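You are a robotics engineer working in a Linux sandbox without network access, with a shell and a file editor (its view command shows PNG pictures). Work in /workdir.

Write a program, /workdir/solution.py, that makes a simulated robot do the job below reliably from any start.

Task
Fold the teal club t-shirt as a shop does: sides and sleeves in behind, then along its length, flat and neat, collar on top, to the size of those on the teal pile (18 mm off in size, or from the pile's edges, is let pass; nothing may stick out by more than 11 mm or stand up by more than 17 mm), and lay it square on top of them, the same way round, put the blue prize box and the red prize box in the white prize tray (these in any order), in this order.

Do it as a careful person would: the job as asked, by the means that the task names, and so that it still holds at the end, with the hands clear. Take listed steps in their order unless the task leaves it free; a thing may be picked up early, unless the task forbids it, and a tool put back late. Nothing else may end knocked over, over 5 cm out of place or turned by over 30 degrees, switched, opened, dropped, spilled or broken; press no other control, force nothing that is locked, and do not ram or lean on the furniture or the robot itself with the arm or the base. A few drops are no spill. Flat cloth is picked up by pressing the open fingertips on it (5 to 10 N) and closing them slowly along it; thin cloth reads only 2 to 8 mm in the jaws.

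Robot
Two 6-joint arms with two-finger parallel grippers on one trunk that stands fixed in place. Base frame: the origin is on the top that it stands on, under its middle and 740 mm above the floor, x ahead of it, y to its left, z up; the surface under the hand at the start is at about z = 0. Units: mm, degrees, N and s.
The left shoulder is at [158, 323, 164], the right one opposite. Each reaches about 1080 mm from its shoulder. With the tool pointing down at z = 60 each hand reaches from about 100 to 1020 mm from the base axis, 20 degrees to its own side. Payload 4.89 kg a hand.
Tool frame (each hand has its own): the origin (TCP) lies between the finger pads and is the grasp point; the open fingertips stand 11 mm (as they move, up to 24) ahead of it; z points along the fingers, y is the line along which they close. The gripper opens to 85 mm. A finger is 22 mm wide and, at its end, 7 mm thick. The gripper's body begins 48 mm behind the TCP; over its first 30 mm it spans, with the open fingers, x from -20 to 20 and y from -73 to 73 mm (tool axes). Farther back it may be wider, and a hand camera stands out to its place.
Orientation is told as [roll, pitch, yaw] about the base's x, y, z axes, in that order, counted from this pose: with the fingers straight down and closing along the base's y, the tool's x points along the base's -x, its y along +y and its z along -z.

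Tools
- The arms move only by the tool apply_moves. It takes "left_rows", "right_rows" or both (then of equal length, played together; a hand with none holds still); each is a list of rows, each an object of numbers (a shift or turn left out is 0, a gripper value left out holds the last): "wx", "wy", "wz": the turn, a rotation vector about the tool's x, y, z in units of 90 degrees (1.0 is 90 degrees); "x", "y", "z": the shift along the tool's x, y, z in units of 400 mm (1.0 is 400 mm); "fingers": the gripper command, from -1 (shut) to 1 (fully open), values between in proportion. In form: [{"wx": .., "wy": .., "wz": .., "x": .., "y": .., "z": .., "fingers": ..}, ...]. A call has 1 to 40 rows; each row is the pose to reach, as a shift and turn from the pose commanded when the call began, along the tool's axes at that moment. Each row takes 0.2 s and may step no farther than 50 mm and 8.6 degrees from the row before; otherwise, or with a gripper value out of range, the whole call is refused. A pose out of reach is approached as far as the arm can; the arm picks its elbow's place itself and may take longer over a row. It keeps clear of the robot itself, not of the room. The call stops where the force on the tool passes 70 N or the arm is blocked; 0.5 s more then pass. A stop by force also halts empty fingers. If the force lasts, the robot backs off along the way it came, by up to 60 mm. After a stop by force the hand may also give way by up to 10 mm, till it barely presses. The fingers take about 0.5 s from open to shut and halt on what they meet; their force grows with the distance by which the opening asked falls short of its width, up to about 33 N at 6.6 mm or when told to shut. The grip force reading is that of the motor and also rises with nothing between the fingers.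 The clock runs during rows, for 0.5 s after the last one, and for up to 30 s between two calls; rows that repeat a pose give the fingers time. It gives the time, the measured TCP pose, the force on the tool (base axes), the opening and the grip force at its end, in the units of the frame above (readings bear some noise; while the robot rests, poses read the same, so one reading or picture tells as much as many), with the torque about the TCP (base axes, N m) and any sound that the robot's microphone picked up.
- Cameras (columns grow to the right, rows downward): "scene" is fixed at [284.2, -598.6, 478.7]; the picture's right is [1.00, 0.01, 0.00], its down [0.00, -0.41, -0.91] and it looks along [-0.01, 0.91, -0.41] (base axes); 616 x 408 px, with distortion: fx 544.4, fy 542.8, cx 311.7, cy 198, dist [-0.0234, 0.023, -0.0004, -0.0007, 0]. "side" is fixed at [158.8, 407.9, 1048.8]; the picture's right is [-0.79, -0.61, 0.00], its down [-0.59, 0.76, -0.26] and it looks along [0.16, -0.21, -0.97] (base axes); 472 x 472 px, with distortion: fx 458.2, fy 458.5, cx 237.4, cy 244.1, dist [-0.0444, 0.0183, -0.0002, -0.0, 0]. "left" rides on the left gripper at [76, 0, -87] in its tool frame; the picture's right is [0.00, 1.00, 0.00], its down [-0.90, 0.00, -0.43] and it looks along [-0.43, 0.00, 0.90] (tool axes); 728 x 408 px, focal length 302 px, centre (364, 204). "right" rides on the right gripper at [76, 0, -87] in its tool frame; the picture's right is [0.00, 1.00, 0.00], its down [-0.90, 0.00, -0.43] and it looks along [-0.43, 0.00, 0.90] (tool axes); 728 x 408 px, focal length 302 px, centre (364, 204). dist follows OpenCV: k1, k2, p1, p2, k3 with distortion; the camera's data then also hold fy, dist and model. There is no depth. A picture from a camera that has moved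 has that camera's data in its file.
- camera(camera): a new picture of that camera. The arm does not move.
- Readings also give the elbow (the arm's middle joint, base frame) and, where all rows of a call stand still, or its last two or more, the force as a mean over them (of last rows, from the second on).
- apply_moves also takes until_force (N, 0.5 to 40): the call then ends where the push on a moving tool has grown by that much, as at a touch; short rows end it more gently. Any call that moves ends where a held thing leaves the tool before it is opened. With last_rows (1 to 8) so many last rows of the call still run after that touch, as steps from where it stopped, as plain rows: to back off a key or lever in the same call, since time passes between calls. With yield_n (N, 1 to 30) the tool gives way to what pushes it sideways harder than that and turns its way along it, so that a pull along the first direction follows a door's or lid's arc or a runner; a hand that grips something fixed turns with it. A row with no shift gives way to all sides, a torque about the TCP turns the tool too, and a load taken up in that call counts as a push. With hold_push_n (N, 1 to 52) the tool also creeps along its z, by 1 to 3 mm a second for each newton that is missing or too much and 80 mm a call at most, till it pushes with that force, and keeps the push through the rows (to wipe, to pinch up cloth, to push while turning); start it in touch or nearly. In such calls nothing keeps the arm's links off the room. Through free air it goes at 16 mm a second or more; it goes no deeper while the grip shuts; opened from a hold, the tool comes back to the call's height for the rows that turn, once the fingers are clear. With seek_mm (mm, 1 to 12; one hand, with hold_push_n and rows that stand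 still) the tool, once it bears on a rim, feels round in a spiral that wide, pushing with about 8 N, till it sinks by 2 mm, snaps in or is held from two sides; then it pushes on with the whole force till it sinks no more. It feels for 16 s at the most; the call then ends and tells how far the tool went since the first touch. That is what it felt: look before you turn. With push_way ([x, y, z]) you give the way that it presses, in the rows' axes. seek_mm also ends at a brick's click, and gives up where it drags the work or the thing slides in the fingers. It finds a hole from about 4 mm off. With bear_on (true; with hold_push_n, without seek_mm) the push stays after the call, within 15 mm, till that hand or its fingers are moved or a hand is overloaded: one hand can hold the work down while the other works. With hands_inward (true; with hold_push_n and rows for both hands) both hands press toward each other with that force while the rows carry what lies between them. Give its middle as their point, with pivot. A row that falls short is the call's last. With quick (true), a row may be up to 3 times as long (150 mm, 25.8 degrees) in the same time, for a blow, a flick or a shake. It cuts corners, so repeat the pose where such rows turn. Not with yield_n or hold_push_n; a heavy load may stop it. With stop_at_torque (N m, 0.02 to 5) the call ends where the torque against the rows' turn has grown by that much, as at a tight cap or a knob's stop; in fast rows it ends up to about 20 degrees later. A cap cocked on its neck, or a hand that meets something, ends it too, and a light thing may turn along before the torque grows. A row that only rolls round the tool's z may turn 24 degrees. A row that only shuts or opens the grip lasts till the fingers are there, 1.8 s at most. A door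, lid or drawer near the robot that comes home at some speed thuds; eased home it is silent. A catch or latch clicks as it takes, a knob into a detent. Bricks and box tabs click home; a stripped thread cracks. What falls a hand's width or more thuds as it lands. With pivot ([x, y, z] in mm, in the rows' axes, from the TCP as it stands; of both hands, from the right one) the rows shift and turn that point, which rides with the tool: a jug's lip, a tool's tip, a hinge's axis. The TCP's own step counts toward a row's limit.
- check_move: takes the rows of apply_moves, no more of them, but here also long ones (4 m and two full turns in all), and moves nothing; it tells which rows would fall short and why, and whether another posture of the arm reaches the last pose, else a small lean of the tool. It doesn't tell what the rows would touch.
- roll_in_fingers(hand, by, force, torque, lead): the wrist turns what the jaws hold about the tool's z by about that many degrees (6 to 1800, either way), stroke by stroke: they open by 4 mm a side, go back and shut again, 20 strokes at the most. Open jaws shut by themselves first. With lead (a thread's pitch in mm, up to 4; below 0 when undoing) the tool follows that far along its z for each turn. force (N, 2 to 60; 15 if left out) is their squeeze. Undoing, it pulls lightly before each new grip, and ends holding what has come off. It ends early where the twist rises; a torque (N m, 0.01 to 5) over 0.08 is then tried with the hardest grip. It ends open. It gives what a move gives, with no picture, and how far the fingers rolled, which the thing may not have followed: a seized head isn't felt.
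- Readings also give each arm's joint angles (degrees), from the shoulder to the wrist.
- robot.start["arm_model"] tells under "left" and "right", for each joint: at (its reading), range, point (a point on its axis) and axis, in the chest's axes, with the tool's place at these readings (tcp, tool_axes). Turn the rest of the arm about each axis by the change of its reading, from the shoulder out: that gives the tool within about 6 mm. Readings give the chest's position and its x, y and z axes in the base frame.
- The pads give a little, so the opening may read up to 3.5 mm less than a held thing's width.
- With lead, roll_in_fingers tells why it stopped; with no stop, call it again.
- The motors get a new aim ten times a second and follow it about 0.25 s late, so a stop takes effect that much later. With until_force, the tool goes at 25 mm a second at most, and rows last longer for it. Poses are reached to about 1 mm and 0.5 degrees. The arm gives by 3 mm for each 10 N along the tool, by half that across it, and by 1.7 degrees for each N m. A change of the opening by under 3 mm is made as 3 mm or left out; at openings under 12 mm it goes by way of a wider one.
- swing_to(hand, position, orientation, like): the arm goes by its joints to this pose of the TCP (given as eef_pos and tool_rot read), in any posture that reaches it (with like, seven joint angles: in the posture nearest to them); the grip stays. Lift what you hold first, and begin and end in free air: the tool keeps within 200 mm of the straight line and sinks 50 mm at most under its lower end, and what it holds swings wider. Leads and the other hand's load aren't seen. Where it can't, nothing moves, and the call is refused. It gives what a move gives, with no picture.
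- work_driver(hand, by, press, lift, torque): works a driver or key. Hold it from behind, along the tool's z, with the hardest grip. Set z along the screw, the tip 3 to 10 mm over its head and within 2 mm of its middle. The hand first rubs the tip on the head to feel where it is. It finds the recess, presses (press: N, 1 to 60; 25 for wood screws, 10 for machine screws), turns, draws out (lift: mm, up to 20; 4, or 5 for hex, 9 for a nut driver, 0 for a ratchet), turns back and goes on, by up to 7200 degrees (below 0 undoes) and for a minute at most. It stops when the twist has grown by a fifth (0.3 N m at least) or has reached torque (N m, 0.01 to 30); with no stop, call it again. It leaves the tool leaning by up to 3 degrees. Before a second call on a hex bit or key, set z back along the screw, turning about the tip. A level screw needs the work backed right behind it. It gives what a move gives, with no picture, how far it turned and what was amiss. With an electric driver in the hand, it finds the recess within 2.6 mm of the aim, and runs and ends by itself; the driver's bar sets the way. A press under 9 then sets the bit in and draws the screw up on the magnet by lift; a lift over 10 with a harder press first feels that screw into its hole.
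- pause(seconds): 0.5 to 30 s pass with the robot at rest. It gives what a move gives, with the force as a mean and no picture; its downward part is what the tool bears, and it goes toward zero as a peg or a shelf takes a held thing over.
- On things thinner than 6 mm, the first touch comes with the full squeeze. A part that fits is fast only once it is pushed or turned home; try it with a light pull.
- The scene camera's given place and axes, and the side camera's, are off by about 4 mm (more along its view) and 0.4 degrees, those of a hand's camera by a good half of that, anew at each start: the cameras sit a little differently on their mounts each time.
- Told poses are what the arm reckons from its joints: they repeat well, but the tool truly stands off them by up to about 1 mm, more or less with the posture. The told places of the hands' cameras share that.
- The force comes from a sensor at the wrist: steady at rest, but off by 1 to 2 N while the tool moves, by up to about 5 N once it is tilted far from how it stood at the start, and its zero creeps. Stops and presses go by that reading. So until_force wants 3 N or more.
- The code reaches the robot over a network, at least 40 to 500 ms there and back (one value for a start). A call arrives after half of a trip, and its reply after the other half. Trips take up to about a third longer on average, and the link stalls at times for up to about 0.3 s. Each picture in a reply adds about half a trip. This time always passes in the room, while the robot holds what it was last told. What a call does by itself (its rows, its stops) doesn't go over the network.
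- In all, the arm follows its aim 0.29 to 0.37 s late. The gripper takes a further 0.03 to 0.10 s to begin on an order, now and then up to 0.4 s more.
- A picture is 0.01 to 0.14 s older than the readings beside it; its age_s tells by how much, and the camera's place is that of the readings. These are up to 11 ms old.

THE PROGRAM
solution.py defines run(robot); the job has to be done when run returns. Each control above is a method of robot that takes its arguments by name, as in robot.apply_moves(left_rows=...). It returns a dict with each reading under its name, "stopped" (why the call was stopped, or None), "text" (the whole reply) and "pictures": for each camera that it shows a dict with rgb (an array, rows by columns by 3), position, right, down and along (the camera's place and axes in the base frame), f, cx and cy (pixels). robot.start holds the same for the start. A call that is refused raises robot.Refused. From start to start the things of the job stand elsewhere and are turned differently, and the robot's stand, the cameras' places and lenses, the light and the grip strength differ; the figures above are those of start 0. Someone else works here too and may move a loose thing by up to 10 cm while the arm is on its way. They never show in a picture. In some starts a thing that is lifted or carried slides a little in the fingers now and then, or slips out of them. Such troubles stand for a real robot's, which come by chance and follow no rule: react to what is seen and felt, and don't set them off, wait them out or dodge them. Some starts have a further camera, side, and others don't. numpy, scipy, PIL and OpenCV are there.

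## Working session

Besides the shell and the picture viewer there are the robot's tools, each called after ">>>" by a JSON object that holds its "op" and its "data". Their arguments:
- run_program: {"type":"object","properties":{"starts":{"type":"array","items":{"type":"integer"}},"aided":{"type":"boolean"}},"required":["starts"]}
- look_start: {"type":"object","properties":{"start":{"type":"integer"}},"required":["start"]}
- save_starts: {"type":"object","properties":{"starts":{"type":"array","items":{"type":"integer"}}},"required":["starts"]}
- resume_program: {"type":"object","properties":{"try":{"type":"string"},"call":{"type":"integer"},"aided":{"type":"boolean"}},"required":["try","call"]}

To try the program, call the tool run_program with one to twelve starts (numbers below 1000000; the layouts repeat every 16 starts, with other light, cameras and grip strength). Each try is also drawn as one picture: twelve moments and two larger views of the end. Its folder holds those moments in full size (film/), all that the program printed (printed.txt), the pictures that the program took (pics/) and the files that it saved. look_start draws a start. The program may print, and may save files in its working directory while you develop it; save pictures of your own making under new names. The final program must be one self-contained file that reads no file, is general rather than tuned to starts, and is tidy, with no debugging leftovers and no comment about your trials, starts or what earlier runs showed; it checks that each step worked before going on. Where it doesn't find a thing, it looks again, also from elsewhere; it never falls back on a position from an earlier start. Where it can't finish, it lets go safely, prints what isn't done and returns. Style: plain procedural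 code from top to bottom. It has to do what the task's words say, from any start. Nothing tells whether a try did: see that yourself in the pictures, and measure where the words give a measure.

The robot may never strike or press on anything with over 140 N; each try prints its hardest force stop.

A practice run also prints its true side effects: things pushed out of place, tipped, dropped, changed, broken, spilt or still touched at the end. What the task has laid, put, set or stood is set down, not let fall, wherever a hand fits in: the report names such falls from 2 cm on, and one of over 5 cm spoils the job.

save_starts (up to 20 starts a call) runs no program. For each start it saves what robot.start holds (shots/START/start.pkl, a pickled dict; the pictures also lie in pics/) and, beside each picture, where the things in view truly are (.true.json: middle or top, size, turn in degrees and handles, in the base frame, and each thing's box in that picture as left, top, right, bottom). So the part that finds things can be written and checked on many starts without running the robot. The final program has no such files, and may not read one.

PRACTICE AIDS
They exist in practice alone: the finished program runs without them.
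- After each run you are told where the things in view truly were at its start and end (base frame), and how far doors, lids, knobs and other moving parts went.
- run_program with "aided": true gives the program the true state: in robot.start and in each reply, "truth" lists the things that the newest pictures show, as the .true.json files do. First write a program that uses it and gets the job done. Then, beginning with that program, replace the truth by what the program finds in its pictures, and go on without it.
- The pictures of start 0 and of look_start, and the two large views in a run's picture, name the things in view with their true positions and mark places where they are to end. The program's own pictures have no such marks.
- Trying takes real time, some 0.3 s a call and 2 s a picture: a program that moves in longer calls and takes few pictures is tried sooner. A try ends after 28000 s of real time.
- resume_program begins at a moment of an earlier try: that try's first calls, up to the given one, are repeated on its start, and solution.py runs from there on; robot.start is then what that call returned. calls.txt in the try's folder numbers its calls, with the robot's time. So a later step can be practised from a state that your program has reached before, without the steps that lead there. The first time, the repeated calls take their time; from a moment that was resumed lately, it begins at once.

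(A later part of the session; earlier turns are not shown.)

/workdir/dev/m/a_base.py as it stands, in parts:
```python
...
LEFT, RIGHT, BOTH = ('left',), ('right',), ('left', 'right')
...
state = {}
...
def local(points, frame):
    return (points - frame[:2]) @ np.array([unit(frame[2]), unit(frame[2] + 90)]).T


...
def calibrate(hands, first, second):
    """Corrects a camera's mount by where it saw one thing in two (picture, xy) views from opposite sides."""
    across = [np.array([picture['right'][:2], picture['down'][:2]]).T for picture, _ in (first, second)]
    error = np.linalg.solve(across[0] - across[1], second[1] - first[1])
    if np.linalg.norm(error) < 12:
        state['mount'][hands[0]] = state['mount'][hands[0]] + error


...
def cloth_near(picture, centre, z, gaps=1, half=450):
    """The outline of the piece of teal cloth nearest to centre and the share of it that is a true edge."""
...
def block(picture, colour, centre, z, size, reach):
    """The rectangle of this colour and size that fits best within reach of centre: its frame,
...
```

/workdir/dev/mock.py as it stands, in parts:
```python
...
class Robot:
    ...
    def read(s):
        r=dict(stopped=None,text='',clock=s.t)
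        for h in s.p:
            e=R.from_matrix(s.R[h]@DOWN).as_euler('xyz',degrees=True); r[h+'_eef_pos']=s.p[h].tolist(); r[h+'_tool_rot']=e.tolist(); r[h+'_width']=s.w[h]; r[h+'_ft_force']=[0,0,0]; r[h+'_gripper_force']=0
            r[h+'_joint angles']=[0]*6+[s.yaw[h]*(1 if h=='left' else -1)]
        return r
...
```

View /workdir/v/t.png

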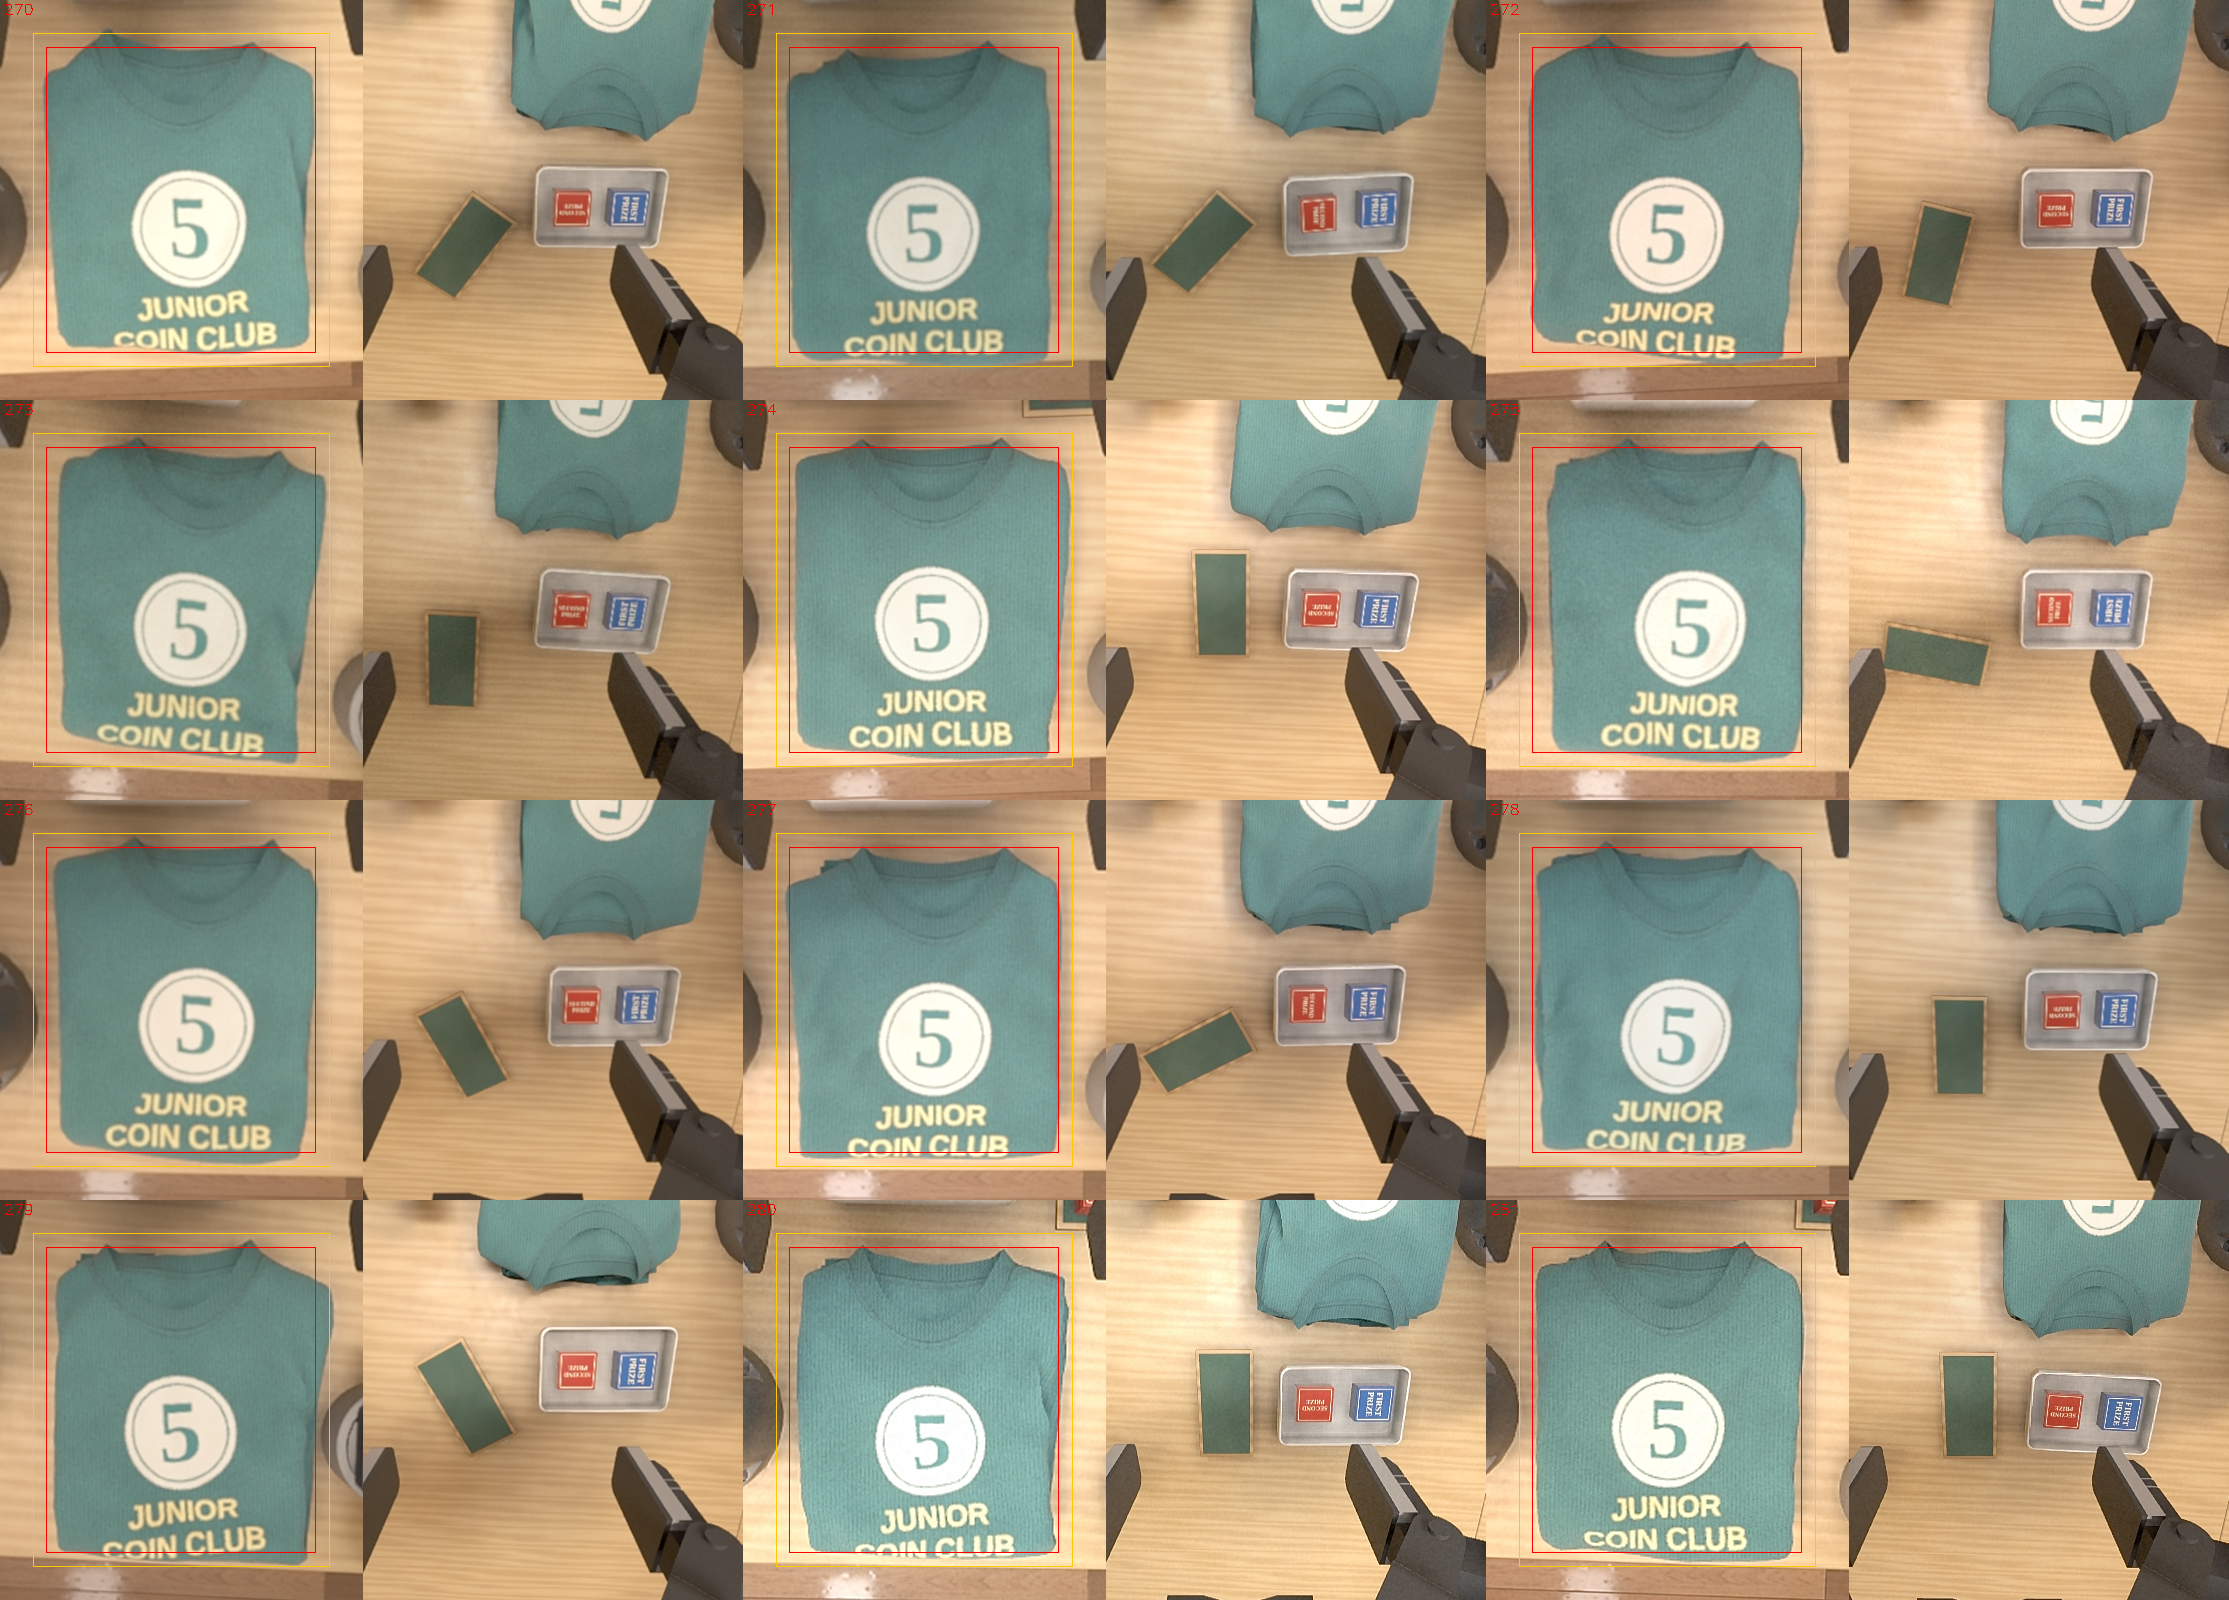

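```bash
cd /workdir; cat > dev/looks.py <<'EOF'
import sys,glob,json,os,pickle
exec(open('/workdir/dev/m/a_base.py').read())
def load(f):
    p={k:np.array(v) if isinstance(v,list) else v for k,v in json.load(open(f)).items()}; p['rgb']=cv2.imread(f[:-5]+'.png')[:,:,::-1].copy(); return p
TRUE={}
for d in sorted(glob.glob('/workdir/runs/03[5-8]_*')):
    if os.path.exists(d+'/endp.pkl'):
        P=max([o for o in pickle.load(open(d+'/endp.pkl','rb'))['truth'] if o['name'].startswith('folded')],key=lambda o:o['centre'][2]); TRUE[int(d.split('start')[1])%16]=np.r_[P['centre'][:2],P['yaw']+90]
def one(d):
    n=int(d.split('start')[1]); pf=TRUE[n%16]; pics=[load(f) for f in sorted(glob.glob(d+'/pics/*_right.json'))]
    k=[i for i,p in enumerate(pics) if p['right'][1]<-0.9][0]; state['mount']={'right':np.zeros(2)}
    calibrate(RIGHT,*[(p,block(p,'white',p['position'][:2],35,(171,113),25)[0][:2]) for p in pics[k:k+2]]); e=state['mount']['right']
    pics=[dict(p,position=p['position']+e[0]*p['right']+e[1]*p['down']) for p in pics]
    down=[p for p in pics if p['along'][2]<-0.9995 and np.linalg.norm(p['position'][:2]-pf[:2])<130][1:]
    o=[]
    for p in down:
        a,b=local(cloth_near(p,pf[:2],50,15,320)[0],pf).T; o.append([a.min(),a.max(),b.max(),b.min()])
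    return n,np.array(o)
from multiprocessing import Pool
for r in sys.argv[1:]:
    R=Pool(4).map(one,sorted(glob.glob('/workdir/runs/%s*'%r)))
    for n,o in R: print(n,n%16,' -> '.join('a %.0f..%.0f b %.0f/%.0f'%tuple(x) for x in o))
    print(r,'mean change by the presses',np.mean([o[-1]-o[-2] for n,o in R],0).round(1),'first',np.mean([o[0] for n,o in R],0).round(1),'last',np.mean([o[-1] for n,o in R],0).round(1))
EOF
python3 dev/looks.py 041 050
```

```text
250 10 a -125..131 b 108/-108 -> a -125..129 b 107/-112
255 15 a -130..121 b 103/-107 -> a -131..120 b 103/-110
256 0 a -126..127 b 121/-100 -> a -125..126 b 113/-108 -> a -125..127 b 111/-110
257 1 a -131..130 b 108/-107 -> a -132..130 b 108/-110
258 2 a -123..133 b 104/-107 -> a -124..130 b 104/-109
261 5 a -121..136 b 109/-114 -> a -121..128 b 108/-114
262 6 a -124..126 b 115/-104 -> a -123..127 b 112/-111 -> a -123..126 b 112/-111
264 8 a -128..131 b 99/-112 -> a -128..124 b 100/-113
265 9 a -121..129 b 100/-103 -> a -119..129 b 101/-106
267 11 a -129..126 b 105/-104 -> a -127..121 b 106/-105
268 12 a -127..126 b 102/-107 -> a -127..127 b 101/-109
269 13 a -133..126 b 107/-101 -> a -132..125 b 106/-103
041 mean change by the presses [ 0.3 -2.1 -0.3 -1.8] first [-126.5  128.4  106.7 -106.3] last [-126.   126.3  105.5 -109.4]
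270 14 a -124..134 b 108/-101 -> a -123..135 b 109/-106
271 15 a -133..125 b 110/-99 -> a -133..126 b 109/-101 -> a -133..126 b 110/-102
272 0 a -129..131 b 110/-105 -> a -129..131 b 109/-106 -> a -129..131 b 110/-107
273 1 a -129..126 b 97/-115 -> a -129..129 b 100/-113 -> a -130..128 b 99/-115
274 2 a -128..131 b 100/-121 -> a -127..127 b 106/-115 -> a -127..127 b 104/-116
275 3 a -130..125 b 97/-106 -> a -129..128 b 96/-110
276 4 a -130..128 b 101/-107 -> a -130..128 b 102/-108
277 5 a -127..119 b 113/-105 -> a -127..121 b 109/-107 -> a -126..121 b 110/-109
278 6 a -122..131 b 105/-106 -> a -122..125 b 106/-107
279 7 a -134..125 b 99/-121 -> a -133..124 b 101/-120 -> a -131..126 b 102/-121
280 8 a -127..121 b 97/-119 -> a -126..122 b 103/-114 -> a -126..122 b 103/-115
281 9 a -129..129 b 105/-108 -> a -129..125 b 105/-109
050 mean change by the presses [ 0.1 -0.5  0.2 -1.7] first [-128.5  127.   103.6 -109.4] last [-128.   126.8  104.7 -110.4]
```

```bash
cd /workdir; rm -rf __pycache__; cmp solution.py runs/050_start281/solution.py && echo "same as last tested"; python3 -c "import ast;ast.parse(open('solution.py').read());print('parses')"; grep -nE "open\(|imread|imwrite|pickle|truth|np\.(load|save)|trial|earlier run" solution.py; grep -nE "^(import|from) |print\(" solution.py; wc -l solution.py
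```

```text
same as last tested
parses
7:import cv2
8:import numpy as np
9:from scipy.optimize import least_squares
10:from scipy.spatial import cKDTree
11:from scipy.spatial.transform import Rotation
870:        print('Stopped:', trouble)
872:    print('Not done: ' + '; '.join(to_do) if to_do else 'Done.')
872 solution.py
```

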